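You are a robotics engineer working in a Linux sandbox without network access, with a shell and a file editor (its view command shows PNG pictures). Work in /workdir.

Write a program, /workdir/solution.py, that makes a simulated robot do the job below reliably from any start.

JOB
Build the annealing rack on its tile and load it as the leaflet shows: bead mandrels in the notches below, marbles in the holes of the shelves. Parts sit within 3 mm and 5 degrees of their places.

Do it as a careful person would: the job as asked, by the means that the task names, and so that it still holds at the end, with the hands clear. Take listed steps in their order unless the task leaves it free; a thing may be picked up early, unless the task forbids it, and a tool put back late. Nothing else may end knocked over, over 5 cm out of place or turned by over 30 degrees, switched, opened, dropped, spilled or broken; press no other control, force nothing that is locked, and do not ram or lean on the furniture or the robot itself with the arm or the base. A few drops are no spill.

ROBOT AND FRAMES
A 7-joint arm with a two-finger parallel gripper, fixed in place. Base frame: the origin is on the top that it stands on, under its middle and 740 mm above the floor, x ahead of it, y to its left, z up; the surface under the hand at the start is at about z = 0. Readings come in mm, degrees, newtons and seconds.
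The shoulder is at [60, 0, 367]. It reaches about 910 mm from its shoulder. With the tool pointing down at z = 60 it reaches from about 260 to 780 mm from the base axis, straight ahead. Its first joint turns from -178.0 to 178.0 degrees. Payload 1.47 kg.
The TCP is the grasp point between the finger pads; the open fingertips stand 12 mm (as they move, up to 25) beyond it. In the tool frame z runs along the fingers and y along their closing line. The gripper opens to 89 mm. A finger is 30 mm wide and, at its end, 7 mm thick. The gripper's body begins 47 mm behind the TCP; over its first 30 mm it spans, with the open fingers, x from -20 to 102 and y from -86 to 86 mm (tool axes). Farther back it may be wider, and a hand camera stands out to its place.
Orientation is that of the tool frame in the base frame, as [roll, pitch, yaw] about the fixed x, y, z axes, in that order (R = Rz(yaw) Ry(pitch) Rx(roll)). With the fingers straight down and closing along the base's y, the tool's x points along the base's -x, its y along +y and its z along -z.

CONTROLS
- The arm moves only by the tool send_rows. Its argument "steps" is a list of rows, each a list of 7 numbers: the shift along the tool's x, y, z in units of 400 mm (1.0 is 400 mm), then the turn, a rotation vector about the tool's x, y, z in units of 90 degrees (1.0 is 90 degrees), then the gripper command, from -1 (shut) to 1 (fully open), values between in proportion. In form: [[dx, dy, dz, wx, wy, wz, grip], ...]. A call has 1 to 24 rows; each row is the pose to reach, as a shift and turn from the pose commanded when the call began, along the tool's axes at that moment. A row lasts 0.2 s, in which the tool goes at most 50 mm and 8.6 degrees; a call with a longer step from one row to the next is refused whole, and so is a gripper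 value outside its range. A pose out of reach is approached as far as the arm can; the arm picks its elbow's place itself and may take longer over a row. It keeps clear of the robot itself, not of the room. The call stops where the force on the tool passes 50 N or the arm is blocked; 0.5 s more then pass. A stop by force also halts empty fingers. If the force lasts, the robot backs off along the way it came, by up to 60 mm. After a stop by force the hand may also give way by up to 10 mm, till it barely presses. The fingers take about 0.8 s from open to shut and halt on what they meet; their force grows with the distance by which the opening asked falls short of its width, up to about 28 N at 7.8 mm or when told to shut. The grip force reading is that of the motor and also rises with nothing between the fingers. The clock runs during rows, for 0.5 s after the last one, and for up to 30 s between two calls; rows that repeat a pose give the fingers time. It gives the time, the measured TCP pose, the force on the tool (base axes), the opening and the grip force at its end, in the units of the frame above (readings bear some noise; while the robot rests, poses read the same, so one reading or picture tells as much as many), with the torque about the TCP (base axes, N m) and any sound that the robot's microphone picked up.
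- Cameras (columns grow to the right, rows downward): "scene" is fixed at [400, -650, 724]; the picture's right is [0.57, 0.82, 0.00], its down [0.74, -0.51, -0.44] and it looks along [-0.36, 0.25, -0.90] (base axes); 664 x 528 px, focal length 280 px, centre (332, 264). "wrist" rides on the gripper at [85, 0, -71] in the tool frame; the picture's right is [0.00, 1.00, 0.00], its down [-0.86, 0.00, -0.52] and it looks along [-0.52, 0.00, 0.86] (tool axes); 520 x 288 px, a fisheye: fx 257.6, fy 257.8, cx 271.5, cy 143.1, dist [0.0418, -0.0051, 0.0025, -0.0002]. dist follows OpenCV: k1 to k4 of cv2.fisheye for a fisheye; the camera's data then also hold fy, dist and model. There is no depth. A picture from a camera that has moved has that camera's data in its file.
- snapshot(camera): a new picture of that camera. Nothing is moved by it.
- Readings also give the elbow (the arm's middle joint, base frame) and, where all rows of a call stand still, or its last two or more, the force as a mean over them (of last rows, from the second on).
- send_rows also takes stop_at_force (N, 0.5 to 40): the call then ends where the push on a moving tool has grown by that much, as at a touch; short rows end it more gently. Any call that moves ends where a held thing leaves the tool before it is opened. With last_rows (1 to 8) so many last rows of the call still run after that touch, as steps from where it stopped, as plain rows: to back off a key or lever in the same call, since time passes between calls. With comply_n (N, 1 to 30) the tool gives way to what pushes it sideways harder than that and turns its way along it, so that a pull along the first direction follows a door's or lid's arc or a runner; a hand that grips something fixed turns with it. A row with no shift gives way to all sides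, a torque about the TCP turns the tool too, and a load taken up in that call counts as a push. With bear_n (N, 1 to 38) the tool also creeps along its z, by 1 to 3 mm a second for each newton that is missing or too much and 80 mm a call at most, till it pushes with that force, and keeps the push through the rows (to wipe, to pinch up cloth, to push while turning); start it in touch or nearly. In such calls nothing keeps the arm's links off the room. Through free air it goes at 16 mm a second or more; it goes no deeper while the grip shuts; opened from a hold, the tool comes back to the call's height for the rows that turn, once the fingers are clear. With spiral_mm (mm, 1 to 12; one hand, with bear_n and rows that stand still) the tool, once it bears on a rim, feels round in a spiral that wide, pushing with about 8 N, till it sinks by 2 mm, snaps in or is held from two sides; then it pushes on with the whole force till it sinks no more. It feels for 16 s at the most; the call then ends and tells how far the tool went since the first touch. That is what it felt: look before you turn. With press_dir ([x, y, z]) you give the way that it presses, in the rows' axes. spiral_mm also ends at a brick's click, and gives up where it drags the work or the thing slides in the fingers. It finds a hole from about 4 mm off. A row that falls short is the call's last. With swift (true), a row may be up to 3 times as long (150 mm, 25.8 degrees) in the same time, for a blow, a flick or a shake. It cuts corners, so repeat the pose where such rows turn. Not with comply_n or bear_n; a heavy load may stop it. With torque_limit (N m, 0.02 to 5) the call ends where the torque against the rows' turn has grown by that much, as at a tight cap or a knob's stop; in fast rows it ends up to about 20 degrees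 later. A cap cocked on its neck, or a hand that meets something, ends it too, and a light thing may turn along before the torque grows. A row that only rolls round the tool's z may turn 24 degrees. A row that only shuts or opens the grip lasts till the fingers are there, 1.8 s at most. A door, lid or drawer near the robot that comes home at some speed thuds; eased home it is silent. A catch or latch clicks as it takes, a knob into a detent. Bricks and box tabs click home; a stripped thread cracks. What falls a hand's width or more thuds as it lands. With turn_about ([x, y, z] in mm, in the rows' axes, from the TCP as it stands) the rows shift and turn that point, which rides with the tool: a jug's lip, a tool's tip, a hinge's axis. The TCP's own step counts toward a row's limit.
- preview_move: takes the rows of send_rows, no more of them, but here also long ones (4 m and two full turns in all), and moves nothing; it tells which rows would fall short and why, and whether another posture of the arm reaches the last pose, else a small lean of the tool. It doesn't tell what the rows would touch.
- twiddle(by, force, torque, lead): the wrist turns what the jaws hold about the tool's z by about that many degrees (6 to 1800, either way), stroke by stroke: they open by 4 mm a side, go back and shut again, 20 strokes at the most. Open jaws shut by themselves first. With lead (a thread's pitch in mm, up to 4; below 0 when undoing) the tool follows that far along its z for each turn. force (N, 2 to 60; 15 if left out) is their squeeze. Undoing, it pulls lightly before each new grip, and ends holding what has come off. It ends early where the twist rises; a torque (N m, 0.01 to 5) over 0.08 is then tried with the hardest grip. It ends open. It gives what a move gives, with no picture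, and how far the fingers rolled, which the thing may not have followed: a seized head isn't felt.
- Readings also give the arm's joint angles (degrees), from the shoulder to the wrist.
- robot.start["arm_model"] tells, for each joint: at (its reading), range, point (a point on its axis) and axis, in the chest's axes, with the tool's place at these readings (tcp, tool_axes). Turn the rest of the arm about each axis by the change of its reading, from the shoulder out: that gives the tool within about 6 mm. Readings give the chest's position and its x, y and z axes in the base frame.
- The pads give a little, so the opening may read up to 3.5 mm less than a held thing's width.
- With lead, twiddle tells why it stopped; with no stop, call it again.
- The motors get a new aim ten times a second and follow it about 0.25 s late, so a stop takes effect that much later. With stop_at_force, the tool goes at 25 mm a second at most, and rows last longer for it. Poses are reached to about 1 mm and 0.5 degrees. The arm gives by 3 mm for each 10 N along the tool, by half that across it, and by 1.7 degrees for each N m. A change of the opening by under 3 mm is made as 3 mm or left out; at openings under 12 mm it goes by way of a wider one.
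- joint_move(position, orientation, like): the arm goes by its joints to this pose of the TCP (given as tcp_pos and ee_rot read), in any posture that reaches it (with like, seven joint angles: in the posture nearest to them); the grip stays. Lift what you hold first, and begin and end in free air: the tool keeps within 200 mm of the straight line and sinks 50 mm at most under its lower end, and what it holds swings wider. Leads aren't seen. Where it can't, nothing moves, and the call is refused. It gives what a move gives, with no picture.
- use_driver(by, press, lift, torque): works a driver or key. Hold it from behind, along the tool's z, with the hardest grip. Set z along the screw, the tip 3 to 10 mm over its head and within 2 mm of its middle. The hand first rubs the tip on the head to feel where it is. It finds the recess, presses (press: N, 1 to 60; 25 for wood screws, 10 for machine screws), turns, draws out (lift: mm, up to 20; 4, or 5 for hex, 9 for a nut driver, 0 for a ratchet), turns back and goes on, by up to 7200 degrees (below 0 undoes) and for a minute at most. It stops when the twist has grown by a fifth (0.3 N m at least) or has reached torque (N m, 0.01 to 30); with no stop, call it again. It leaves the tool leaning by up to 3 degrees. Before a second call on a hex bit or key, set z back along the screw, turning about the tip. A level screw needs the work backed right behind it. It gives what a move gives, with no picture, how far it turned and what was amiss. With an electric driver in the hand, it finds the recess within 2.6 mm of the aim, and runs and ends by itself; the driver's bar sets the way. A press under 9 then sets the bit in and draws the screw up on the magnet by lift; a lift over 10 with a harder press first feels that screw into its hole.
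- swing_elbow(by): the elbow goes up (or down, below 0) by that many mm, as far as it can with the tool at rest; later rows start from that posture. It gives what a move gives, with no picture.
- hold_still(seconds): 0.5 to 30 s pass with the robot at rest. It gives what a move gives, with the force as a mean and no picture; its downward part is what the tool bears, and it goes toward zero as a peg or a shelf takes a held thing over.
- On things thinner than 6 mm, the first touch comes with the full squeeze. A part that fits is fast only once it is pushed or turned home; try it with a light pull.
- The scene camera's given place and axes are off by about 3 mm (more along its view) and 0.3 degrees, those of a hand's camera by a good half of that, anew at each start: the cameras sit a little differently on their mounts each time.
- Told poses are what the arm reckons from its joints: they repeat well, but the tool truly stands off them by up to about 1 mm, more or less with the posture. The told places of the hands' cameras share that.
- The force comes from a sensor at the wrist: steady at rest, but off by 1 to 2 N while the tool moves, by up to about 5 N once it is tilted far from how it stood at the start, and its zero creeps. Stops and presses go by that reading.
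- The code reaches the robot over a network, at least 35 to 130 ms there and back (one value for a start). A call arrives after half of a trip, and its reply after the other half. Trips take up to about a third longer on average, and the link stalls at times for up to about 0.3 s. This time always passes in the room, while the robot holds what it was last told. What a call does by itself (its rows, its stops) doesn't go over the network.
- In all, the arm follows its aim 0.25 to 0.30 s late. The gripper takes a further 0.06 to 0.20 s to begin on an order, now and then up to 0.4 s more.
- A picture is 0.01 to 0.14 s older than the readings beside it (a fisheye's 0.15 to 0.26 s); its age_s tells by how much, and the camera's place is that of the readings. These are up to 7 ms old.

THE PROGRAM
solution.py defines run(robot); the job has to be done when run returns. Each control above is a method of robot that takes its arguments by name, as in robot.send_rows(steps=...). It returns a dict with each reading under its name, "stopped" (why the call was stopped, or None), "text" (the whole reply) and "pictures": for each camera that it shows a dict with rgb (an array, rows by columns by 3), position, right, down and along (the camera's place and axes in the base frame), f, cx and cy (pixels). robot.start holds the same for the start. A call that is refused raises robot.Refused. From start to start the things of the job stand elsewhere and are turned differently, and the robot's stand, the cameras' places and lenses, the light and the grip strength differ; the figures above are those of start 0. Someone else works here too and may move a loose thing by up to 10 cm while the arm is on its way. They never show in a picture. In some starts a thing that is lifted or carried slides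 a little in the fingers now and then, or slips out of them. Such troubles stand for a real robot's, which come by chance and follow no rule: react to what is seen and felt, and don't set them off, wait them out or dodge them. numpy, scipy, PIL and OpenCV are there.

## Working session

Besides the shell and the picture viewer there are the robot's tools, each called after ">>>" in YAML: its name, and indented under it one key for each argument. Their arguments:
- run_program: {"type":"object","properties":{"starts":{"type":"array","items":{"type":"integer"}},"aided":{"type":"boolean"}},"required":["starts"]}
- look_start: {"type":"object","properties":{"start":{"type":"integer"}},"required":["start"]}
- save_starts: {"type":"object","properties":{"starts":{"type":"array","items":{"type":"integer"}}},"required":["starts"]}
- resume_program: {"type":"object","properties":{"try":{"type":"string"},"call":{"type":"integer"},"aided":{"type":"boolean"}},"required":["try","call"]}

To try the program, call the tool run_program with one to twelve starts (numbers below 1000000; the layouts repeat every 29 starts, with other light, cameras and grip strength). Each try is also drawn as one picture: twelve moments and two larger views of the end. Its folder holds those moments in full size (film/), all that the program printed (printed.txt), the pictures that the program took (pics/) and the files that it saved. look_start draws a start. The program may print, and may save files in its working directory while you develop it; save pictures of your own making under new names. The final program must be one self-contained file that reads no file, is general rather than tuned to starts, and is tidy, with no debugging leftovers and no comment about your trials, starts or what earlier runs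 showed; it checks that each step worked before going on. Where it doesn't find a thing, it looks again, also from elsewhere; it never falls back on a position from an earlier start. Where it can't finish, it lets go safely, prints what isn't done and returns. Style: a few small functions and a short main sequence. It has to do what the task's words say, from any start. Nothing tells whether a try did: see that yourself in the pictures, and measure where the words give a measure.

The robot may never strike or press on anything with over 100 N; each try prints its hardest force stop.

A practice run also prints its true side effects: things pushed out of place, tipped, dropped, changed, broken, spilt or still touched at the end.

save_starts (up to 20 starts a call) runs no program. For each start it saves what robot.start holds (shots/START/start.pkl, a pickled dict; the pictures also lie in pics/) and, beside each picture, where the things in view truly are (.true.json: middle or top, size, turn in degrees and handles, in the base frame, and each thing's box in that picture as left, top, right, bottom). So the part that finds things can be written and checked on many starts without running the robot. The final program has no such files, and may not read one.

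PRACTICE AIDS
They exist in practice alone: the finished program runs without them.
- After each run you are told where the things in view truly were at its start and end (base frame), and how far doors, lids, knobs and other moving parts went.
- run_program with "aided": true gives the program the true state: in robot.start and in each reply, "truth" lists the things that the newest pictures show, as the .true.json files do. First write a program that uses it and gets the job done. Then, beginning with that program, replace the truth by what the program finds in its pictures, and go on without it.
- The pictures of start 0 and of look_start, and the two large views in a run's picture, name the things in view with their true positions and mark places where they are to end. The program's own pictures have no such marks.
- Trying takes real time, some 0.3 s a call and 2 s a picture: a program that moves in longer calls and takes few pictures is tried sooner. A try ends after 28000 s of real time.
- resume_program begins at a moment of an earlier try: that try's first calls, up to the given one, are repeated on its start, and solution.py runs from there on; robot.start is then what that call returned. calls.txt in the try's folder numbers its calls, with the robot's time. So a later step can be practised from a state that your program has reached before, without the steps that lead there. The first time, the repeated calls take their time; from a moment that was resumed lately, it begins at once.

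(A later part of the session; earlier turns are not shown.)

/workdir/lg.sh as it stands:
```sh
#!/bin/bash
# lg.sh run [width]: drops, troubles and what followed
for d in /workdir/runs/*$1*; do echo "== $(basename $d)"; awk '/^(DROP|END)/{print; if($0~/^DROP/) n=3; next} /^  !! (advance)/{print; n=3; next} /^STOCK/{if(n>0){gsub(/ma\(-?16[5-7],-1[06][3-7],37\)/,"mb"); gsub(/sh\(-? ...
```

>>> run_program:
  starts: [58,65,73,75,79,80,84,85]
  aided: true

```text
start 58: the program ran to its end; ended at 1430 s after 790 calls; force stops 0; side effects: none; picture: runs/023_start58/film.png
truly, at the start (base frame, mm): notched mandrel rest middle [144.0, -307.0, 35.0], turned 90.0 degrees; narrow kiln shelf middle [82.0, -327.0, 32.0], turned 90.0 degrees; notched mandrel rest middle [576.0, -307.0, 35.0], turned 90.0 degrees; narrow kiln shelf middle [638.0, -327.0, 32.0], turned 90.0 degrees; kiln post middle [327.0, -151.0, 11.0], turned -171.0 degrees; sea swirl marble middle [194.0, -452.0, 37.0], turned 0.0 degrees; bead mandrel middle [290.0, -467.0, 33.0], turned 0.0 degrees; kiln post middle [385.0, -151.0, 16.0], turned 7.0 degrees; sea swirl marble middle [526.0, -452.0, 37.0], turned 0.0 degrees; bead mandrel middle [430.0, -467.0, 33.0], turned 0.0 degrees; kiln post middle [194.0, -222.0, 54.0], turned 0.0 degrees; sea swirl marble middle [194.0, -392.0, 37.0], turned 0.0 degrees; bead mandrel middle [290.0, -417.0, 33.0], turned 0.0 degrees; kiln post middle [564.0, -163.0, 11.0], turned -78.0 degrees; sea swirl marble middle [526.0, -392.0, 37.0], turned 0.0 degrees; bead mandrel middle [430.0, -417.0, 33.0], turned 0.0 degrees
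truly, at the end (base frame, mm): notched mandrel rest middle [360.0, -248.0, 37.0], turned -180.0 degrees; narrow kiln shelf middle [361.0, -327.0, 88.0], turned -180.0 degrees; notched mandrel rest middle [360.0, -327.0, 37.0], turned 0.0 degrees; narrow kiln shelf middle [361.0, -248.0, 88.0], turned -180.0 degrees; kiln post middle [269.0, -327.0, 56.0], turned 49.0 degrees; sea swirl marble middle [325.0, -327.0, 105.0], turned 15.0 degrees; bead mandrel middle [413.0, -289.0, 46.0], turned -90.0 degrees; kiln post middle [452.0, -247.0, 56.0], turned 121.0 degrees; sea swirl marble middle [325.0, -248.0, 105.0], turned 11.0 degrees; bead mandrel middle [341.0, -288.0, 46.0], turned -90.0 degrees; kiln post middle [270.0, -248.0, 56.0], turned 59.0 degrees; sea swirl marble middle [397.0, -327.0, 105.0], turned 36.0 degrees; bead mandrel middle [377.0, -288.0, 46.0], turned -90.0 degrees; kiln post middle [451.0, -327.0, 56.0], turned -57.0 degrees; sea swirl marble middle [397.0, -247.0, 105.0], turned 0.0 degrees; bead mandrel middle [305.0, -288.0, 46.0], turned -90.0 degrees
Setback: stopped on the way
Setback: the post did not stay where it was put
Setback: dropped
Setback: stopped on the way down
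Setback: dropped
The rack is built and loaded.

start 65: the program ran to its end; ended at 905 s after 555 calls; force stops 0; side effects: none; picture: runs/023_start65/film.png
truly, at the start (base frame, mm): notched mandrel rest middle [430.0, -177.0, 18.0], turned 136.0 degrees; narrow kiln shelf middle [704.0, -241.0, 32.0], turned -135.0 degrees; notched mandrel rest middle [340.0, 94.0, 35.0], turned -135.0 degrees; narrow kiln shelf middle [310.0, 152.0, 32.0], turned -135.0 degrees; kiln post middle [755.0, -48.0, 50.0], turned 104.0 degrees; sea swirl marble middle [713.0, -74.0, 37.0], turned 135.0 degrees; bead mandrel middle [655.0, 5.0, 33.0], turned 135.0 degrees; kiln post middle [407.0, 82.0, 50.0], turned -107.0 degrees; sea swirl marble middle [478.0, 161.0, 37.0], turned 135.0 degrees; bead mandrel middle [556.0, 104.0, 33.0], turned 135.0 degrees; kiln post middle [739.0, -117.0, 50.0], turned -146.0 degrees; sea swirl marble middle [670.0, -116.0, 37.0], turned 135.0 degrees; bead mandrel middle [620.0, -30.0, 33.0], turned 135.0 degrees; kiln post middle [315.0, -1.0, 54.0], turned 135.0 degrees; sea swirl marble middle [436.0, 119.0, 37.0], turned 135.0 degrees; bead mandrel middle [521.0, 69.0, 33.0], turned 135.0 degrees
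truly, at the end (base frame, mm): notched mandrel rest middle [451.0, -101.0, 37.0], turned 135.0 degrees; narrow kiln shelf middle [450.0, -100.0, 88.0], turned 135.0 degrees; notched mandrel rest middle [507.0, -45.0, 37.0], turned 135.0 degrees; narrow kiln shelf middle [508.0, -44.0, 88.0], turned 135.0 degrees; kiln post middle [515.0, -165.0, 56.0], turned 58.0 degrees; sea swirl marble middle [533.0, -70.0, 105.0], turned 134.0 degrees; bead mandrel middle [493.0, -86.0, 46.0], turned -135.0 degrees; kiln post middle [386.0, -37.0, 56.0], turned -168.0 degrees; sea swirl marble middle [476.0, -126.0, 105.0], turned 104.0 degrees; bead mandrel middle [441.0, -35.0, 46.0], turned -135.0 degrees; kiln post middle [572.0, -109.0, 56.0], turned -175.0 degrees; sea swirl marble middle [425.0, -75.0, 105.0], turned 139.0 degrees; bead mandrel middle [518.0, -112.0, 46.0], turned -135.0 degrees; kiln post middle [442.0, 20.0, 56.0], turned 91.0 degrees; sea swirl marble middle [482.0, -19.0, 105.0], turned 94.0 degrees; bead mandrel middle [466.0, -61.0, 46.0], turned -135.0 degrees
Setback: dropped
Setback: dropped
The rack is built and loaded.

start 73: the program ran to its end; ended at 977 s after 590 calls; force stops 0; side effects: none; picture: runs/023_start73/film.png
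truly, at the start (base frame, mm): notched mandrel rest middle [681.0, -247.0, 35.0], turned -135.0 degrees; narrow kiln shelf middle [739.0, -276.0, 32.0], turned -135.0 degrees; notched mandrel rest middle [375.0, 59.0, 35.0], turned -135.0 degrees; narrow kiln shelf middle [346.0, 117.0, 32.0], turned -135.0 degrees; kiln post middle [485.0, -278.0, 11.0], turned 141.0 degrees; sea swirl marble middle [748.0, -109.0, 37.0], turned 135.0 degrees; bead mandrel middle [691.0, -30.0, 33.0], turned 135.0 degrees; kiln post middle [298.0, -28.0, 50.0], turned -93.0 degrees; sea swirl marble middle [513.0, 126.0, 37.0], turned 135.0 degrees; bead mandrel middle [592.0, 69.0, 33.0], turned 135.0 degrees; kiln post middle [717.0, -4.0, 50.0], turned 59.0 degrees; sea swirl marble middle [706.0, -151.0, 37.0], turned 135.0 degrees; bead mandrel middle [656.0, -65.0, 33.0], turned 135.0 degrees; kiln post middle [483.0, -203.0, 50.0], turned 133.0 degrees; sea swirl marble middle [471.0, 84.0, 37.0], turned 135.0 degrees; bead mandrel middle [556.0, 33.0, 33.0], turned 135.0 degrees
truly, at the end (base frame, mm): notched mandrel rest middle [487.0, -137.0, 37.0], turned 135.0 degrees; narrow kiln shelf middle [543.0, -80.0, 88.0], turned 135.0 degrees; notched mandrel rest middle [543.0, -80.0, 37.0], turned 135.0 degrees; narrow kiln shelf middle [487.0, -136.0, 88.0], turned 135.0 degrees; kiln post middle [479.0, -15.0, 56.0], turned -33.0 degrees; sea swirl marble middle [569.0, -105.0, 105.0], turned 138.0 degrees; bead mandrel middle [476.0, -70.0, 46.0], turned -135.0 degrees; kiln post middle [608.0, -144.0, 56.0], turned -139.0 degrees; sea swirl marble middle [512.0, -162.0, 105.0], turned 106.0 degrees; bead mandrel middle [528.0, -121.0, 46.0], turned -135.0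 degrees; kiln post middle [551.0, -200.0, 56.0], turned 13.0 degrees; sea swirl marble middle [461.0, -111.0, 105.0], turned 135.0 degrees; bead mandrel middle [502.0, -95.0, 46.0], turned -135.0 degrees; kiln post middle [422.0, -72.0, 56.0], turned 88.0 degrees; sea swirl marble middle [518.0, -54.0, 105.0], turned 64.0 degrees; bead mandrel middle [554.0, -147.0, 46.0], turned -135.0 degrees
Setback: dropped
Setback: dropped
The rack is built and loaded.

start 75: the program ran to its end; ended at 900 s after 560 calls; force stops 0; side effects: none; picture: runs/023_start75/film.png
truly, at the start (base frame, mm): notched mandrel rest middle [646.0, -353.0, 35.0], turned -135.0 degrees; narrow kiln shelf middle [704.0, -382.0, 32.0], turned -135.0 degrees; notched mandrel rest middle [340.0, -47.0, 35.0], turned -135.0 degrees; narrow kiln shelf middle [310.0, 11.0, 32.0], turned -135.0 degrees; kiln post middle [806.0, -280.0, 50.0], turned -43.0 degrees; sea swirl marble middle [713.0, -215.0, 37.0], turned 135.0 degrees; bead mandrel middle [656.0, -136.0, 33.0], turned 135.0 degrees; kiln post middle [320.0, -182.0, 50.0], turned -96.0 degrees; sea swirl marble middle [478.0, 20.0, 37.0], turned 135.0 degrees; bead mandrel middle [557.0, -37.0, 33.0], turned 135.0 degrees; kiln post middle [635.0, -292.0, 50.0], turned -67.0 degrees; sea swirl marble middle [670.0, -257.0, 37.0], turned 135.0 degrees; bead mandrel middle [620.0, -172.0, 33.0], turned 135.0 degrees; kiln post middle [408.0, -278.0, 50.0], turned 104.0 degrees; sea swirl marble middle [436.0, -22.0, 37.0], turned 135.0 degrees; bead mandrel middle [521.0, -73.0, 33.0], turned 135.0 degrees
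truly, at the end (base frame, mm): notched mandrel rest middle [451.0, -243.0, 37.0], turned -45.0 degrees; narrow kiln shelf middle [509.0, -186.0, 88.0], turned 135.0 degrees; notched mandrel rest middle [508.0, -186.0, 37.0], turned 135.0 degrees; narrow kiln shelf middle [452.0, -242.0, 88.0], turned 135.0 degrees; kiln post middle [443.0, -122.0, 56.0], turned -103.0 degrees; sea swirl marble middle [477.0, -268.0, 105.0], turned 119.0 degrees; bead mandrel middle [493.0, -227.0, 46.0], turned -135.0 degrees; kiln post middle [572.0, -251.0, 56.0], turned -123.0 degrees; sea swirl marble middle [426.0, -217.0, 105.0], turned 105.0 degrees; bead mandrel middle [442.0, -176.0, 46.0], turned -135.0 degrees; kiln post middle [386.0, -178.0, 56.0], turned -81.0 degrees; sea swirl marble middle [534.0, -212.0, 105.0], turned 135.0 degrees; bead mandrel middle [518.0, -253.0, 46.0], turned -135.0 degrees; kiln post middle [515.0, -307.0, 56.0], turned 89.0 degrees; sea swirl marble middle [483.0, -161.0, 105.0], turned 151.0 degrees; bead mandrel middle [467.0, -202.0, 46.0], turned -135.0 degrees
Setback: dropped
Setback: dropped
The rack is built and loaded.

start 79: the program ran to its end; ended at 1993 s after 1029 calls; force stops 0; side effects: none; picture: runs/023_start79/film.png
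truly, at the start (base frame, mm): notched mandrel rest middle [656.0, 307.0, 35.0], turned -90.0 degrees; narrow kiln shelf middle [718.0, 327.0, 32.0], turned -90.0 degrees; notched mandrel rest middle [224.0, 307.0, 35.0], turned -90.0 degrees; narrow kiln shelf middle [162.0, 327.0, 32.0], turned -90.0 degrees; kiln post middle [581.0, 309.0, 50.0], turned 144.0 degrees; sea swirl marble middle [606.0, 452.0, 37.0], turned 180.0 degrees; bead mandrel middle [510.0, 467.0, 33.0], turned 180.0 degrees; kiln post middle [235.0, 199.0, 50.0], turned 153.0 degrees; sea swirl marble middle [274.0, 452.0, 37.0], turned -180.0 degrees; bead mandrel middle [370.0, 467.0, 33.0], turned 180.0 degrees; kiln post middle [488.0, 144.0, 11.0], turned 9.0 degrees; sea swirl marble middle [606.0, 392.0, 37.0], turned 180.0 degrees; bead mandrel middle [510.0, 417.0, 33.0], turned 180.0 degrees; kiln post middle [268.0, 319.0, 50.0], turned 93.0 degrees; sea swirl marble middle [274.0, 392.0, 37.0], turned 180.0 degrees; bead mandrel middle [370.0, 417.0, 33.0], turned 180.0 degrees
truly, at the end (base frame, mm): notched mandrel rest middle [440.0, 247.0, 37.0], turned 180.0 degrees; narrow kiln shelf middle [-1.0, 298.0, 6.0], turned 180.0 degrees; notched mandrel rest middle [440.0, 328.0, 37.0], turned 180.0 degrees; narrow kiln shelf middle [60.0, 457.0, 6.0], turned -97.0 degrees; kiln post middle [532.0, 247.0, 56.0], turned 118.0 degrees; sea swirl marble middle [606.0, 452.0, 37.0], turned 180.0 degrees; bead mandrel middle [459.0, 288.0, 46.0], turned -90.0 degrees; kiln post middle [531.0, 328.0, 56.0], turned 107.0 degrees; sea swirl marble middle [274.0, 452.0, 37.0], turned 180.0 degrees; bead mandrel middle [386.0, 294.0, 46.0], turned -90.0 degrees; kiln post middle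 [349.0, 327.0, 56.0], turned -92.0 degrees; sea swirl marble middle [606.0, 392.0, 37.0], turned 180.0 degrees; bead mandrel middle [494.0, 285.0, 46.0], turned -90.0 degrees; kiln post middle [350.0, 247.0, 56.0], turned 47.0 degrees; sea swirl marble middle [274.0, 392.0, 37.0], turned 180.0 degrees; bead mandrel middle [422.0, 288.0, 46.0], turned -90.0 degrees
Setback: dropped
Setback: dropped
Setback: stopped on the way down
Setback: stopped on the way down
Setback: stopped on the way down
Setback: stopped on the way down
Setback: stopped on the way down
Setback: stopped on the way down
Setback: stopped on the way down
Setback: stopped on the way down
dev cap

start 80: the program ran to its end; ended at 995 s after 598 calls; force stops 0; side effects: none; picture: runs/023_start80/film.png
truly, at the start (base frame, mm): notched mandrel rest middle [681.0, -247.0, 35.0], turned -135.0 degrees; narrow kiln shelf middle [739.0, -276.0, 32.0], turned -135.0 degrees; notched mandrel rest middle [375.0, 59.0, 35.0], turned -135.0 degrees; narrow kiln shelf middle [346.0, 117.0, 32.0], turned -135.0 degrees; kiln post middle [839.0, -178.0, 50.0], turned 58.0 degrees; sea swirl marble middle [748.0, -109.0, 37.0], turned 135.0 degrees; bead mandrel middle [691.0, -30.0, 33.0], turned 135.0 degrees; kiln post middle [260.0, 11.0, 50.0], turned 46.0 degrees; sea swirl marble middle [513.0, 126.0, 37.0], turned 135.0 degrees; bead mandrel middle [592.0, 69.0, 33.0], turned 135.0 degrees; kiln post middle [529.0, -328.0, 11.0], turned 136.0 degrees; sea swirl marble middle [706.0, -151.0, 37.0], turned 135.0 degrees; bead mandrel middle [656.0, -65.0, 33.0], turned 135.0 degrees; kiln post middle [401.0, -153.0, 36.0], turned -148.0 degrees; sea swirl marble middle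 [471.0, 84.0, 37.0], turned 135.0 degrees; bead mandrel middle [556.0, 33.0, 33.0], turned 135.0 degrees
truly, at the end (base frame, mm): notched mandrel rest middle [543.0, -80.0, 37.0], turned -45.0 degrees; narrow kiln shelf middle [544.0, -79.0, 88.0], turned 135.0 degrees; notched mandrel rest middle [487.0, -137.0, 37.0], turned 135.0 degrees; narrow kiln shelf middle [487.0, -136.0, 88.0], turned 135.0 degrees; kiln post middle [607.0, -144.0, 56.0], turned 13.0 degrees; sea swirl marble middle [569.0, -105.0, 105.0], turned 133.0 degrees; bead mandrel middle [528.0, -122.0, 46.0], turned -135.0 degrees; kiln post middle [422.0, -72.0, 56.0], turned 1.0 degrees; sea swirl marble middle [512.0, -162.0, 105.0], turned 105.0 degrees; bead mandrel middle [477.0, -70.0, 46.0], turned -135.0 degrees; kiln post middle [479.0, -15.0, 56.0], turned -145.0 degrees; sea swirl marble middle [461.0, -111.0, 105.0], turned 136.0 degrees; bead mandrel middle [553.0, -147.0, 46.0], turned -135.0 degrees; kiln post middle [551.0, -201.0, 56.0], turned -178.0 degrees; sea swirl marble middle [518.0, -54.0, 105.0], turned 88.0 degrees; bead mandrel middle [502.0, -96.0, 46.0], turned -135.0 degrees
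Setback: dropped
Setback: dropped
The rack is built and loaded.

start 84: the program ran to its end; ended at 764 s after 486 calls; force stops 0; side effects: none; picture: runs/023_start84/film.png
truly, at the start (base frame, mm): notched mandrel rest middle [681.0, -247.0, 35.0], turned -135.0 degrees; narrow kiln shelf middle [739.0, -276.0, 32.0], turned -135.0 degrees; notched mandrel rest middle [375.0, 59.0, 35.0], turned -135.0 degrees; narrow kiln shelf middle [346.0, 117.0, 32.0], turned -135.0 degrees; kiln post middle [818.0, -110.0, 50.0], turned 14.0 degrees; sea swirl marble middle [748.0, -109.0, 37.0], turned 135.0 degrees; bead mandrel middle [691.0, -30.0, 33.0], turned 135.0 degrees; kiln post middle [499.0, 183.0, 50.0], turned -15.0 degrees; sea swirl marble middle [513.0, 126.0, 37.0], turned 135.0 degrees; bead mandrel middle [592.0, 69.0, 33.0], turned 135.0 degrees; kiln post middle [466.0, 28.0, 50.0], turned -139.0 degrees; sea swirl marble middle [706.0, -151.0, 37.0], turned 135.0 degrees; bead mandrel middle [655.0, -66.0, 33.0], turned 135.0 degrees; kiln post middle [313.0, -25.0, 50.0], turned -117.0 degrees; sea swirl marble middle [471.0, 83.0, 37.0], turned 135.0 degrees; bead mandrel middle [556.0, 33.0, 33.0], turned 135.0 degrees
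truly, at the end (base frame, mm): narrow kiln shelf middle [544.0, -80.0, 88.0], turned 135.0 degrees; notched mandrel rest middle [543.0, -80.0, 37.0], turned 135.0 degrees; narrow kiln shelf middle [488.0, -137.0, 88.0], turned 135.0 degrees; kiln post middle [608.0, -144.0, 56.0], turned -15.0 degrees; sea swirl marble middle [569.0, -105.0, 105.0], turned 133.0 degrees; bead mandrel middle [527.0, -121.0, 46.0], turned -135.0 degrees; kiln post middle [422.0, -72.0, 56.0], turned -75.0 degrees; sea swirl marble middle [513.0, -162.0, 105.0], turned 105.0 degrees; bead mandrel middle [477.0, -71.0, 46.0], turned -134.0 degrees; kiln post middle [551.0, -201.0, 56.0], turned 176.0 degrees; sea swirl marble middle [462.0, -112.0, 105.0], turned 135.0 degrees; bead mandrel middle [554.0, -147.0, 46.0], turned -135.0 degrees; kiln post middle [478.0, -16.0, 56.0], turned -161.0 degrees; sea swirl marble middle [518.0, -55.0, 105.0], turned 88.0 degrees; bead mandrel middle [502.0, -96.0, 46.0], turned -135.0 degrees; rack tile middle [514.0, -108.0, 22.0], turned 135.0 degrees
Setback: dropped
The rack is built and loaded.

start 85: the program ran to its end; ended at 1227 s after 679 calls; force stops 0; side effects: none; picture: runs/023_start85/film.png
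truly, at the start (base frame, mm): notched mandrel rest middle [681.0, -247.0, 35.0], turned -135.0 degrees; narrow kiln shelf middle [739.0, -276.0, 32.0], turned -135.0 degrees; notched mandrel rest middle [375.0, 59.0, 35.0], turned -135.0 degrees; narrow kiln shelf middle [346.0, 117.0, 32.0], turned -135.0 degrees; kiln post middle [601.0, -332.0, 50.0], turned 180.0 degrees; sea swirl marble middle [748.0, -109.0, 37.0], turned 135.0 degrees; bead mandrel middle [691.0, -30.0, 33.0], turned 135.0 degrees; kiln post middle [411.0, -213.0, 11.0], turned 139.0 degrees; sea swirl marble middle [513.0, 126.0, 37.0], turned 135.0 degrees; bead mandrel middle [592.0, 69.0, 33.0], turned 135.0 degrees; kiln post middle [547.0, -280.0, 50.0], turned 79.0 degrees; sea swirl marble middle [706.0, -151.0, 37.0], turned 135.0 degrees; bead mandrel middle [656.0, -65.0, 33.0], turned 135.0 degrees; kiln post middle [298.0, -6.0, 50.0], turned -116.0 degrees; sea swirl marble middle [471.0, 84.0, 37.0], turned 135.0 degrees; bead mandrel middle [556.0, 33.0, 33.0], turned 135.0 degrees
truly, at the end (base frame, mm): narrow kiln shelf middle [544.0, -80.0, 88.0], turned 135.0 degrees; notched mandrel rest middle [543.0, -80.0, 37.0], turned 135.0 degrees; narrow kiln shelf middle [487.0, -137.0, 88.0], turned 135.0 degrees; kiln post middle [421.0, -73.0, 56.0], turned 147.0 degrees; sea swirl marble middle [569.0, -106.0, 105.0], turned 136.0 degrees; bead mandrel middle [528.0, -121.0, 46.0], turned -134.0 degrees; kiln post middle [478.0, -16.0, 56.0], turned -112.0 degrees; sea swirl marble middle [513.0, -162.0, 105.0], turned 101.0 degrees; bead mandrel middle [476.0, -71.0, 46.0], turned -135.0 degrees; kiln post middle [551.0, -201.0, 56.0], turned 49.0 degrees; sea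 swirl marble middle [461.0, -112.0, 105.0], turned 136.0 degrees; bead mandrel middle [553.0, -146.0, 46.0], turned -135.0 degrees; kiln post middle [608.0, -144.0, 56.0], turned -161.0 degrees; sea swirl marble middle [518.0, -55.0, 105.0], turned 91.0 degrees; bead mandrel middle [502.0, -96.0, 46.0], turned -135.0 degrees; rack tile middle [514.0, -108.0, 22.0], turned 135.0 degrees
Setback: dropped
Setback: the post is not where it was
Setback: dropped
Setback: the post did not stay where it was put
Setback: the post did not stay where it was put
The rack is built and loaded.
```

```bash
cd /workdir; ./lg.sh 023_start79 150 | head -40; ./lg.sh 023_start58 150;  ./lg.sh 023_start85 150; grep -h "END truth" runs/023*/log.txt | cut -c1-200
```

```text
== 023_start79
DROP shelf 0.40 (169.0,-38.3,150.6)(0.2,-0.2,-125.6)
DROP truth narrow kiln shelf (168,-35,39) tilt 4
  !! advance dropped
STOCK re* re* ma* ma* ma* ma* po* po* po* po* sh sh(168,-35,43) mb mb mb mb
MOVE shelf (-278,-40,32) -> (0,40,88) w 50 cost 2.4 (-277.8,-36.5,45.0)hd-90 ln15 (3.5,40.0,101.0)hd180 ln15 cpu 84
MOVE shelf (168,-35,43) -> (0,-40,88) w 50 cost 3.0 (165.7,-38.0,56.3)hd-130 ln-15 (-3.5,-40.0,101.0)hd180 ln-15 cpu 85
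DROP shelf 0.78 (38.2,-44.8,135.3)(-0.1,-0.2,-169.0)
DROP truth narrow kiln shelf (32,-59,59) tilt 12
DROP truth bead mandrel (53,-7,46) tilt 0
DROP truth kiln post (93,-7,41) tilt 90
DROP truth bead mandrel (17,4,46) tilt 0
DROP truth kiln rack board (0,-60,20) tilt 0
  !! advance dropped
STOCK re* re* ma* ma* ma* ma* po* po* po? po* sh* sh(32,-59,59) mb mb mb mb
STOCK re* re* ma* ma* ma* ma* po* po* po? po* sh* sh(32,-59,59) mb mb mb mb
MOVE shelf (32,-59,59) -> (380,-170,6) w 50 cost 7.2 (32.2,-62.6,77.4)hd-153 ln-5 (380.0,-170.0,24.9)hd-97 ln0 cpu 200
STOCK re* re* ma* ma* ma* ma* po* po* po(93,-7,41)t90 po* sh* sh(380,-170,6) mb mb mb mb
MOVE shelf (-1,39,88) -> (440,50,6) w 50 cost 8.4 (-6.7,39.5,110.0)hd-180 ln-15 (440.0,44.1,28.0)hd-90 ln-15 cpu 237
  !! advance stopped on the way down
STOCK re* re* ma* ma* ma* ma* po* po* po(93,-8,41)t90 po* sh* sh(380,-170,6) mb mb mb mb
MOVE shelf (-1,40,88) -> (440,50,6) w 50 cost 9.4 (-31.9,39.8,110.0)hd-180 ln-15 (440.0,19.1,28.0)hd-90 ln-15 cpu 270
  !! advance stopped on the way down
STOCK re* re* ma* ma* ma* ma* po* po* po(94,-7,41)t90 po* sh* sh(380,-170,6) mb mb mb mb
MOVE shelf (-1,40,88) -> (440,50,6) w 50 cost 10.9 (-14.3,39.8,111.3)hd-180 ln-30 (440.0,36.5,29.3)hd-90 ln-30 cpu 302
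  !! advance stopped on the way down
STOCK re* re* ma* ma* ma* ma* po* po* po(93,-8,41)t90 po* sh* sh(380,-170,6) mb mb mb mb
MOVE shelf (-1,40,88) -> (440,50,6) w 50 cost 13.4 (-39.5,40.1,111.3)hd-180 ln-30 (440.0,11.5,29.3)hd-90 ln-30 cpu 330
  !! advance stopped on the way down
STOCK re* re* ma* ma* ma* ma* po* po* po(93,-8,41)t90 po* sh* sh(380,-170,6) mb mb mb mb
MOVE shelf (1,40,88) -> (440,50,6) w 50 cost 13.5 (6.8,39.8,110.0)hd-0 ln-15 (440.0,44.1,28.0)hd-90 ln-15 cpu 359
  !! advance stopped on the way down
STOCK re* re* ma* ma* ma* ma* po* po* po(93,-8,41)t90 po* sh* sh(380,-170,6) mb mb mb mb
MOVE shelf (0,39,88) -> (440,50,6) w 50 cost 13.6 (-24.5,39.2,106.9)hd180 ln-0 (440.0,25.0,24.9)hd-90 ln0 cpu 394
  !! advance stopped on the way down
STOCK re* re* ma* ma* ma* ma* po* po* po(93,-8,41)t90 po* sh* sh(381,-170,6) mb mb mb mb
MOVE shelf (-0,39,88) -> (440,50,6) w 50 cost 14.5 (30.5,38.8,110.0)hd-0 ln-15 (440.0,19.1,28.0)hd-90 ln-15 cpu 427
  !! advance stopped on the way down
STOCK re* re* ma* ma* ma* ma* po* po* po(93,-8,41)t90 po* sh* sh(380,-170,6) mb mb mb mb
MOVE shelf (0,39,88) -> (380,70,6) w 50 cost 15.3 (38.5,38.7,111.3)hd-0 ln-30 (369.7,32.9,29.3)hd-105 ln-30 cpu 458
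== 023_start58
  !! advance stopped on the way
STOCK re(-217,-20,35)t90 re(158,-12,34)t0 mh mh mh mh po(25,137,18)t76 po(-164,65,54)t0 po(-33,137,12)t90 po(204,125,11)t90 sh sh mb mb mb mb
MOVE rest (-217,-20,35) -> (0,40,37) w 12 cost 2.0 (-216.7,-24.7,62.3)hd-90 ln-15 (4.9,40.0,64.3)hd0 ln-15 cpu 50
MOVE rest (158,-12,34) -> (-440,-30,70) w 36 cost 16.6 (164.4,-24.9,58.3)hd-64 ln-30 (-418.8,-41.8,84.0)hd151 ln60 cpu 59
MOVE rest (-440,-30,70) -> (0,-40,37) w 12 cost 15.4 (-453.0,-55.4,81.2)hd-118 ln-60 (-11.2,-40.0,65.4)hd0 ln30 cpu 61
  !! advance the post did not stay where it was put
STOCK re* re* ma* ma* ma* ma* po(-433,-152,11)t90 po* po(-32,137,13)t89 po(204,124,11)t90 sh sh mb mb mb mb
MOVE post (-433,-152,11) -> (-380,-30,36) w 22 cost 17.2 (-436.7,-172.0,31.3)hd-100 ln-35 (-400.3,-28.7,56.2)hd-4 ln55 cpu 115
MOVE post (-380,-31,36) -> (91,40,56) w 22 cost 0.6 (-380.2,-30.8,62.3)hd-79 ln-0 (91.0,40.0,82.3)hd0 ln0 cpu 116
MOVE post (-32,137,13) -> (-380,-170,36) w 22 cost 19.1 (-28.6,116.7,32.9)hd100 ln36 (-375.6,-189.8,56.2)hd-78 ln-55 cpu 120
DROP post 0.88 (-370.6,-124.1,128.1)(-87.2,25.8,-26.0)
DROP truth kiln post (-361,-103,11) tilt 90
  !! advance dropped
STOCK re* re* ma* ma* ma* ma* po* po* po* po(-363,-102,11)t90 sh sh mb mb mb mb
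MOVE post (-363,-102,11) -> (-440,-30,36) w 22 cost 17.2 (-369.7,-120.8,31.3)hd-109 ln-35 (-459.7,-25.0,56.2)hd-14 ln55 cpu 164
  !! advance stopped on the way down
STOCK re* re* ma* ma* ma* ma* po* po* po* po(-361,-102,11)t90 sh sh mb mb mb mb
MOVE post (-361,-102,11) -> (-440,-150,36) w 22 cost 17.8 (-368.0,-126.5,30.5)hd75 ln45 (-443.5,-169.2,61.5)hd-100 ln-45 cpu 200
MOVE post (-440,-149,36) -> (91,-40,56) w 22 cost 0.3 (-440.1,-149.1,62.3)hd-100 ln0 (91.0,-40.0,82.3)hd0 ln0 cpu 201
STOCK re* re* ma* ma* ma* ma* po* po* po* po* sh sh mb mb mb mb
MOVE shelf (278,-40,32) -> (0,40,88) w 50 cost 0.9 (277.8,-40.0,41.9)hd-90 ln0 (0.0,40.0,97.9)hd0 ln0 cpu 206
DROP shelf 0.81 (60.2,9.5,129.3)(0.3,0.3,-17.8)
DROP truth narrow kiln shelf (64,8,59) tilt 15
  !! advance dropped
STOCK re* re* ma* ma* ma* ma* po* po* po* po* sh sh(64,7,60) mb mb mb mb
MOVE shelf (64,7,60) -> (0,40,88) w 50 cost 7.6 (40.6,18.1,87.7)hd-16 ln3 (-30.9,40.0,110.0)hd0 ln15 cpu 241
MOVE shelf (-278,-40,32) -> (0,-40,88) w 50 cost 1.3 (-277.9,-39.8,41.9)hd-90 ln0 (0.0,-40.0,97.9)hd0 ln0 cpu 242
MOVE marble (166,-165,37) -> (-36,40,105) w 28 cost 2.2 (166.1,-165.0,54.0)hd-45 ln0 (-36.0,40.0,122.3)hd-30 ln0 cpu 243
END truth mand(-1.5,-1.4,-0.0) mand(-1.5,-0.5,0.0) mand(-1.5,-0.5,0.0) mand(-1.5,-0.5,0.0) | n 16 mean (0.9,0.1,-0.0)
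END cpu 248
== 023_start85
DROP mandrel 0.72 (28.1,-36.2,123.9)(87.5,55.7,-87.4)
DROP truth bead mandrel (17,-23,51) tilt 60
  !! advance dropped
STOCK re* re* ma* ma* ma(18,-22,51) mh po(-1,147,11)t90 po(225,80,50)t0 po(-145,98,50)t0 po(-220,97,50)t0 sh sh mb mb mb mb
MOVE mandrel (18,-22,51) -> (18,0,46) w 20 cost 31.9 (18.2,-5.0,65.8)hd-120 ln46 (18.0,11.4,65.7)hd-90 ln30 cpu 89
MOVE mandrel (70,-180,33) -> (54,0,46) w 20 cost 1.3 (69.9,-180.3,49.8)hd180 ln-0 (54.0,-0.0,62.8)hd-90 ln-0 cpu 90
MOVE post (-220,97,50) -> (-91,40,56) w 22 cost 0.4 (-219.8,97.0,76.3)hd-165 ln-0 (-91.0,40.0,82.3)hd180 ln0 cpu 93
  !! advance the post is not where it was
STOCK re* re* ma* ma* ma* ma* po(-1,147,11)t90 po(226,80,50)t0 po(-145,98,50)t0 po(-220,97,50)t0 sh sh mb mb mb mb
MOVE post (-145,98,50) -> (-91,40,56) w 22 cost 1.2 (-144.6,97.7,76.3)hd-165 ln0 (-91.0,40.0,82.3)hd165 ln0 cpu 132
MOVE post (-220,97,50) -> (91,40,56) w 22 cost 0.3 (-220.0,97.0,76.3)hd-150 ln-0 (91.0,40.0,82.3)hd180 ln0 cpu 135
MOVE post (226,80,50) -> (-91,-40,56) w 22 cost 2.3 (223.1,77.5,75.8)hd-135 ln-15 (-94.7,-40.0,81.8)hd180 ln-15 cpu 137
DROP post 0.94 (401.1,-171.0,153.9)(-8.6,5.5,-97.0)
DROP truth kiln post (447,-168,11) tilt 90
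  !! advance dropped
STOCK re* re* ma* ma* ma* ma* po(447,-168,14)t80 po* po* po* sh sh mb mb mb mb
MOVE post (447,-168,14) -> (160,-50,50) w 22 cost 12.2 (425.3,-168.4,37.2)hd2 ln35 (147.5,-65.0,75.5)hd-130 ln-45 cpu 174
  !! advance the post did not stay where it was put
STOCK re* re* ma* ma* ma* ma* po(182,-28,25)t90 po* po* po* sh sh mb mb mb mb
MOVE post (182,-28,25) -> (380,-150,36) w 22 cost 19.2 (170.7,-50.3,44.5)hd63 ln45 (377.3,-169.3,61.5)hd-98 ln-45 cpu 211
  !! advance the post did not stay where it was put
STOCK re* re* ma* ma* ma* ma* po(380,-156,36)t0 po* po* po* sh sh mb mb mb mb
MOVE post (380,-156,36) -> (91,-40,56) w 22 cost 0.3 (380.3,-156.0,62.3)hd-105 ln0 (91.0,-40.0,82.3)hd180 ln0 cpu 255
STOCK re* re* ma* ma* ma* ma* po* po* po* po* sh sh mb mb mb mb
MOVE shelf (278,-40,32) -> (0,40,88) w 50 cost 2.0 (277.8,-40.1,41.9)hd-90 ln-0 (-0.0,40.0,97.9)hd180 ln0 cpu 258
MOVE shelf (-278,-40,32) -> (0,-40,88) w 50 cost 2.5 (-277.7,-36.4,45.0)hd-90 ln15 (3.5,-40.0,101.0)hd180 ln15 cpu 259
END truth post(0.6,1.3,0.0) | n 15 mean (-0.6,-0.4,-0.0)
END cpu 266
END truth mand(-1.5,-1.4,-0.0) mand(-1.5,-0.5,0.0) mand(-1.5,-0.5,0.0) mand(-1.5,-0.5,0.0) | n 16 mean (0.9,0.1,-0.0)
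END truth post(0.9,1.0,0.0) | n 16 mean (0.5,-1.4,-0.0)
END truth | n 16 mean (-0.8,-1.1,-0.0)
END truth | n 16 mean (-1.3,-0.7,-0.0)
END truth shel(350.0,30.1,-49.9) shel(289.1,-128.9,-49.9) post(-1.0,1.0,-0.0) marb(-74.9,-124.0,-19.0) marb(75.1,-123.9,-18.9) mand(0.0,-6.0,0.0) marb(-75.0,-64.0,-19.0) mand(-0.0,3.0,0.0) | n 16 mean
END truth shel(0.1,-1.3,0.0) | n 16 mean (-0.3,-0.1,-0.0)
END truth shel(-1.2,-0.8,0.0) | n 15 mean (0.8,-0.4,-0.0)
END truth post(0.6,1.3,0.0) | n 15 mean (-0.6,-0.4,-0.0)
```

```bash
cd /workdir && grep -m1 -B16 -A9 "travel stopped on the way down" runs/023_start79/log.txt | grep -v "^    shot" | cut -c1-150; echo; grep -m1 -B14 -A3 "travel stopped on the way down" runs/023_start58/log.txt | grep -v "^    shot"| cut -c1-150; echo; awk '/^MOVE post/{n++} n==2{print} /did not stay/{exit}' runs/023_start58/log.txt | grep -v "^    shot"| cut -c1-150
```

```text
    t890 travel (190.0,33.0,199.7)hd90 ln25 via z200 [52, 0, 9, 139, -13, 64, 159]
STOCK re* re* ma* ma* ma* ma* po* po* po(93,-7,41)t90 po* sh* sh(380,-170,6) ma(-166,-105,37) ma(-166,-165,37) ma(166,-105,37) ma(166,-165,37)
CK 503
MOVE shelf (-1,39,88) -> (440,50,6) w 50 cost 8.4 (-6.7,39.5,110.0)hd-180 ln-15 (440.0,44.1,28.0)hd-90 ln-15 cpu 237
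    t926 travel (-6.7,39.5,165.0)hd-180 ln-15 via z165 [28, 21, 2, 117, 8, 55, 24]
    locate shelf (-1.5,40.5,88.8) d (-0.7,1.0,0.8) (0.2,0.2,-0.1) score 0.81 shot 89
    jaws 68 67.7 0.0 F (-0.4,0.6,0.1)
    t930 move (-7.4,40.5,150.0)hd-180 ln-15 err (0.5,-0.2,0.1) (-0.2,0.1,-0.0) F (-0.4,0.6,0.3) gap 67.7  
    t933 move (-7.4,40.5,110.0)hd-180 ln-15 err (0.7,0.2,0.1) (-0.2,0.1,-0.0) F (-0.5,0.5,0.2) gap 67.7  
    jaws 0 50.0 28.0 F (-0.5,0.6,0.5)
    t937 move (-7.4,40.5,135.0)hd-180 ln-15 err (0.2,-0.0,-0.1) (-0.2,0.1,-0.0) F (-0.4,0.5,-2.1) gap 50.0  
    t938 move (-7.2,40.4,176.1)hd-180 ln-15 err (0.1,0.4,-0.2) (0.0,-0.1,0.0) F (-0.5,0.6,-2.1) gap 50.0  
    t943 move (440.0,44.8,56.1)hd-90 ln-15 err (0.4,-0.3,75.3) (-0.0,-0.1,0.0) F (-0.5,0.4,-1.7) gap 50.0 STOP4 
  !! travel stopped on the way down
  !! put stopped on the way down
    jaws 0 50.0 27.3 F (-0.5,0.5,-1.8)
    t945 move (440.4,44.3,156.6)hd-90 ln-15 err (0.3,0.6,0.4) (-0.0,0.0,-0.0) F (-0.4,0.4,-2.0) gap 50.0  
    t947 travel (-6.8,40.5,145.1)hd-180 ln-15 via z145 [29, 23, 1, 118, 9, 53, 23]
    t948 move (-6.8,40.5,135.1)hd-180 ln-15 err (0.6,0.3,-0.3) (0.2,-0.0,0.1) F (-0.4,0.5,-1.9) gap 50.0  
    t952 move (-6.8,40.5,91.1)hd-180 ln-15 err (-0.0,0.1,22.8) (0.2,0.1,0.1) F (-0.3,0.7,-1.0) gap 50.0 STOP14 
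    t953 move (-6.7,40.5,112.7)hd-180 ln-15 err (-0.4,-0.2,1.0) (0.2,0.2,0.1) F (0.7,1.1,2.3) gap 50.0  
    t954 move (-6.3,40.8,111.5)hd-180 ln-15 err (-0.9,-0.5,2.2) (0.2,0.2,0.1) F (-0.0,0.7,4.8) gap 50.0  
    t954 move (-6.1,40.9,110.3)hd-180 ln-15 err (-1.0,-0.5,3.3) (0.2,0.2,0.1) F (0.9,0.9,6.8) gap 50.0  

STOCK re* re* ma* ma* ma* ma* po* po* po* po(-363,-102,11)t90 sh(-278,-40,32) sh(278,-40,32) ma(-166,-104,37) ma(-166,-165,37) ma(166,-105,37) ma(166,
CK 470
MOVE post (-363,-102,11) -> (-440,-30,36) w 22 cost 17.2 (-369.7,-120.8,31.3)hd-109 ln-35 (-459.7,-25.0,56.2)hd-14 ln55 cpu 164
    t890 move (-369.7,-120.8,86.3)hd-109 ln-35 err (-0.2,0.1,-0.6) (0.0,0.1,0.1) F (0.1,2.1,-0.5) gap 88.8  
    t890 travel (-369.7,-120.8,86.3)hd-109 ln-35 via z86 [-100, 39, -2, 104, 6, 72, 3]
    locate post (-361.0,-101.6,10.8) d (2.3,0.0,-0.2) (1.0,-0.3,3.5) score 0.54 shot 76
    jaws 40 40.0 0.0 F (0.2,1.9,-0.8)
    t894 move (-366.2,-121.2,71.3)hd-105 ln-35 err (0.1,0.5,-0.4) (0.0,0.1,0.1) F (0.2,1.5,-1.2) gap 40.0  
    t898 move (-366.2,-121.2,31.3)hd-105 ln-35 err (0.1,0.1,-0.6) (0.0,0.1,-0.0) F (0.3,1.8,-1.1) gap 40.0  
    jaws 0 22.1 28.2 F (0.2,1.9,-0.8)
    t901 move (-366.2,-121.2,56.3)hd-105 ln-35 err (-0.3,0.3,0.0) (0.0,0.1,-0.0) F (0.2,1.6,-1.3) gap 22.1  
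    t902 move (-366.5,-120.9,176.3)hd-105 ln-35 err (0.0,0.5,-0.5) (-0.0,-0.1,-0.1) F (0.3,1.7,-1.3) gap 22.1  
    t910 move (-459.1,-25.2,84.1)hd-14 ln55 err (-0.1,-0.0,23.9) (0.3,0.1,-0.3) F (-0.4,-0.0,0.0) gap 22.1 STOP6: the arm was blocked; the commanded p
  !! travel stopped on the way down
  !! put stopped on the way down
    jaws 0 22.1 28.1 F (-0.7,-0.0,0.2)
    t913 move (-459.2,-25.2,133.1)hd-15 ln55 err (-0.1,0.1,0.2) (-0.0,-0.0,0.0) F (-0.9,-0.1,0.0) gap 22.1  

MOVE post (25,137,18) -> (-440,-150,10) w 22 cost 5.2 (25.2,131.9,38.8)hd-88 ln-14 (-440.0,-150.0,32.2)hd-100 ln0 cpu 76
    t475 move (25.2,131.9,93.8)hd-88 ln-14 err (-0.1,-0.0,0.3) (-0.1,-0.3,0.0) F (-0.0,0.9,-0.5) gap 88.8  
    t475 travel (25.2,131.9,93.8)hd-88 ln-14 via z94 [-32, 14, 3, 145, 22, 30, 38]
    locate post (24.5,136.4,17.2) d (-0.5,-0.6,-0.4) (1.5,-0.2,0.5) score 0.58 shot 42
    jaws 40 39.5 0.2 F (-0.1,0.8,-0.8)
    t480 move (24.5,130.7,78.3)hd-88 ln-15 err (0.1,0.6,-0.2) (-0.1,0.0,-0.2) F (-0.0,0.8,-0.7) gap 39.5  
    t483 move (24.6,130.7,38.3)hd-88 ln-15 err (0.7,-0.4,-0.1) (-0.2,0.0,-0.2) F (-0.1,0.9,-0.7) gap 39.5  
    jaws 0 22.1 27.3 F (0.4,2.1,-0.4)
    t486 move (24.6,130.7,63.3)hd-88 ln-15 err (-0.1,0.1,0.0) (-0.2,0.0,-0.2) F (0.2,0.6,-1.3) gap 22.1  
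    t487 move (24.6,130.9,150.3)hd-88 ln-15 err (-0.5,0.0,0.0) (0.1,0.0,-0.0) F (-0.0,0.8,-1.3) gap 22.1  
    t495 move (-440.1,-150.4,60.3)hd-100 ln0 err (0.1,-0.4,0.5) (-0.1,0.0,0.0) F (0.0,-0.1,-0.9) gap 22.1  
    t495 travel (-440.1,-150.4,60.3)hd-100 ln0 via z60 [-105, 29, -3, 130, 4, 21, -10]
    locate-held post (-440.0,-150.5,37.3) d (-0.2,-0.1,-1.5) (-1.2,0.4,-0.1) score 0.00 shot 43
    tile (-0.2,0.3,-0.0)(-0.0,-0.0,-0.0) 0.76
    t498 move (-440.0,-150.7,48.8)hd-100 ln-1 err (-0.3,0.7,0.2) (-0.1,-0.1,-0.1) F (-0.0,0.1,-1.0) gap 22.1  
    t501 move (-440.0,-150.7,14.8)hd-100 ln-1 err (-0.2,0.2,19.5) (-0.0,-0.2,0.0) F (-0.1,0.3,-0.0) gap 22.1 STOP13 
    t502 move (-440.1,-150.7,33.1)hd-100 ln-1 err (-0.1,0.0,1.1) (0.1,-0.3,0.0) F (-0.1,0.7,2.0) gap 22.1  
    t503 move (-440.1,-150.4,31.9)hd-100 ln-1 err (-0.1,-0.3,2.3) (0.2,-0.3,-0.1) F (0.3,1.3,4.5) gap 22.1  
    lowered 0.4 F (0.3,1.3,4.5)
    jaws 40 39.5 0.0 F (-0.2,0.2,-0.3)
    t508 move (-440.2,-150.4,86.9)hd-100 ln-1 err (0.1,0.0,0.3) (0.0,0.1,-0.1) F (0.1,-0.1,-0.6) gap 39.5  
    jaws 89 88.8 0.0 F (-0.2,0.2,-0.5)
    locate post (-438.4,-151.2,10.2) d (1.6,-1.2,-0.2) (-1.2,0.2,0.3) score 0.29 shot 44
  !! put the post did not stay where it was put
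```

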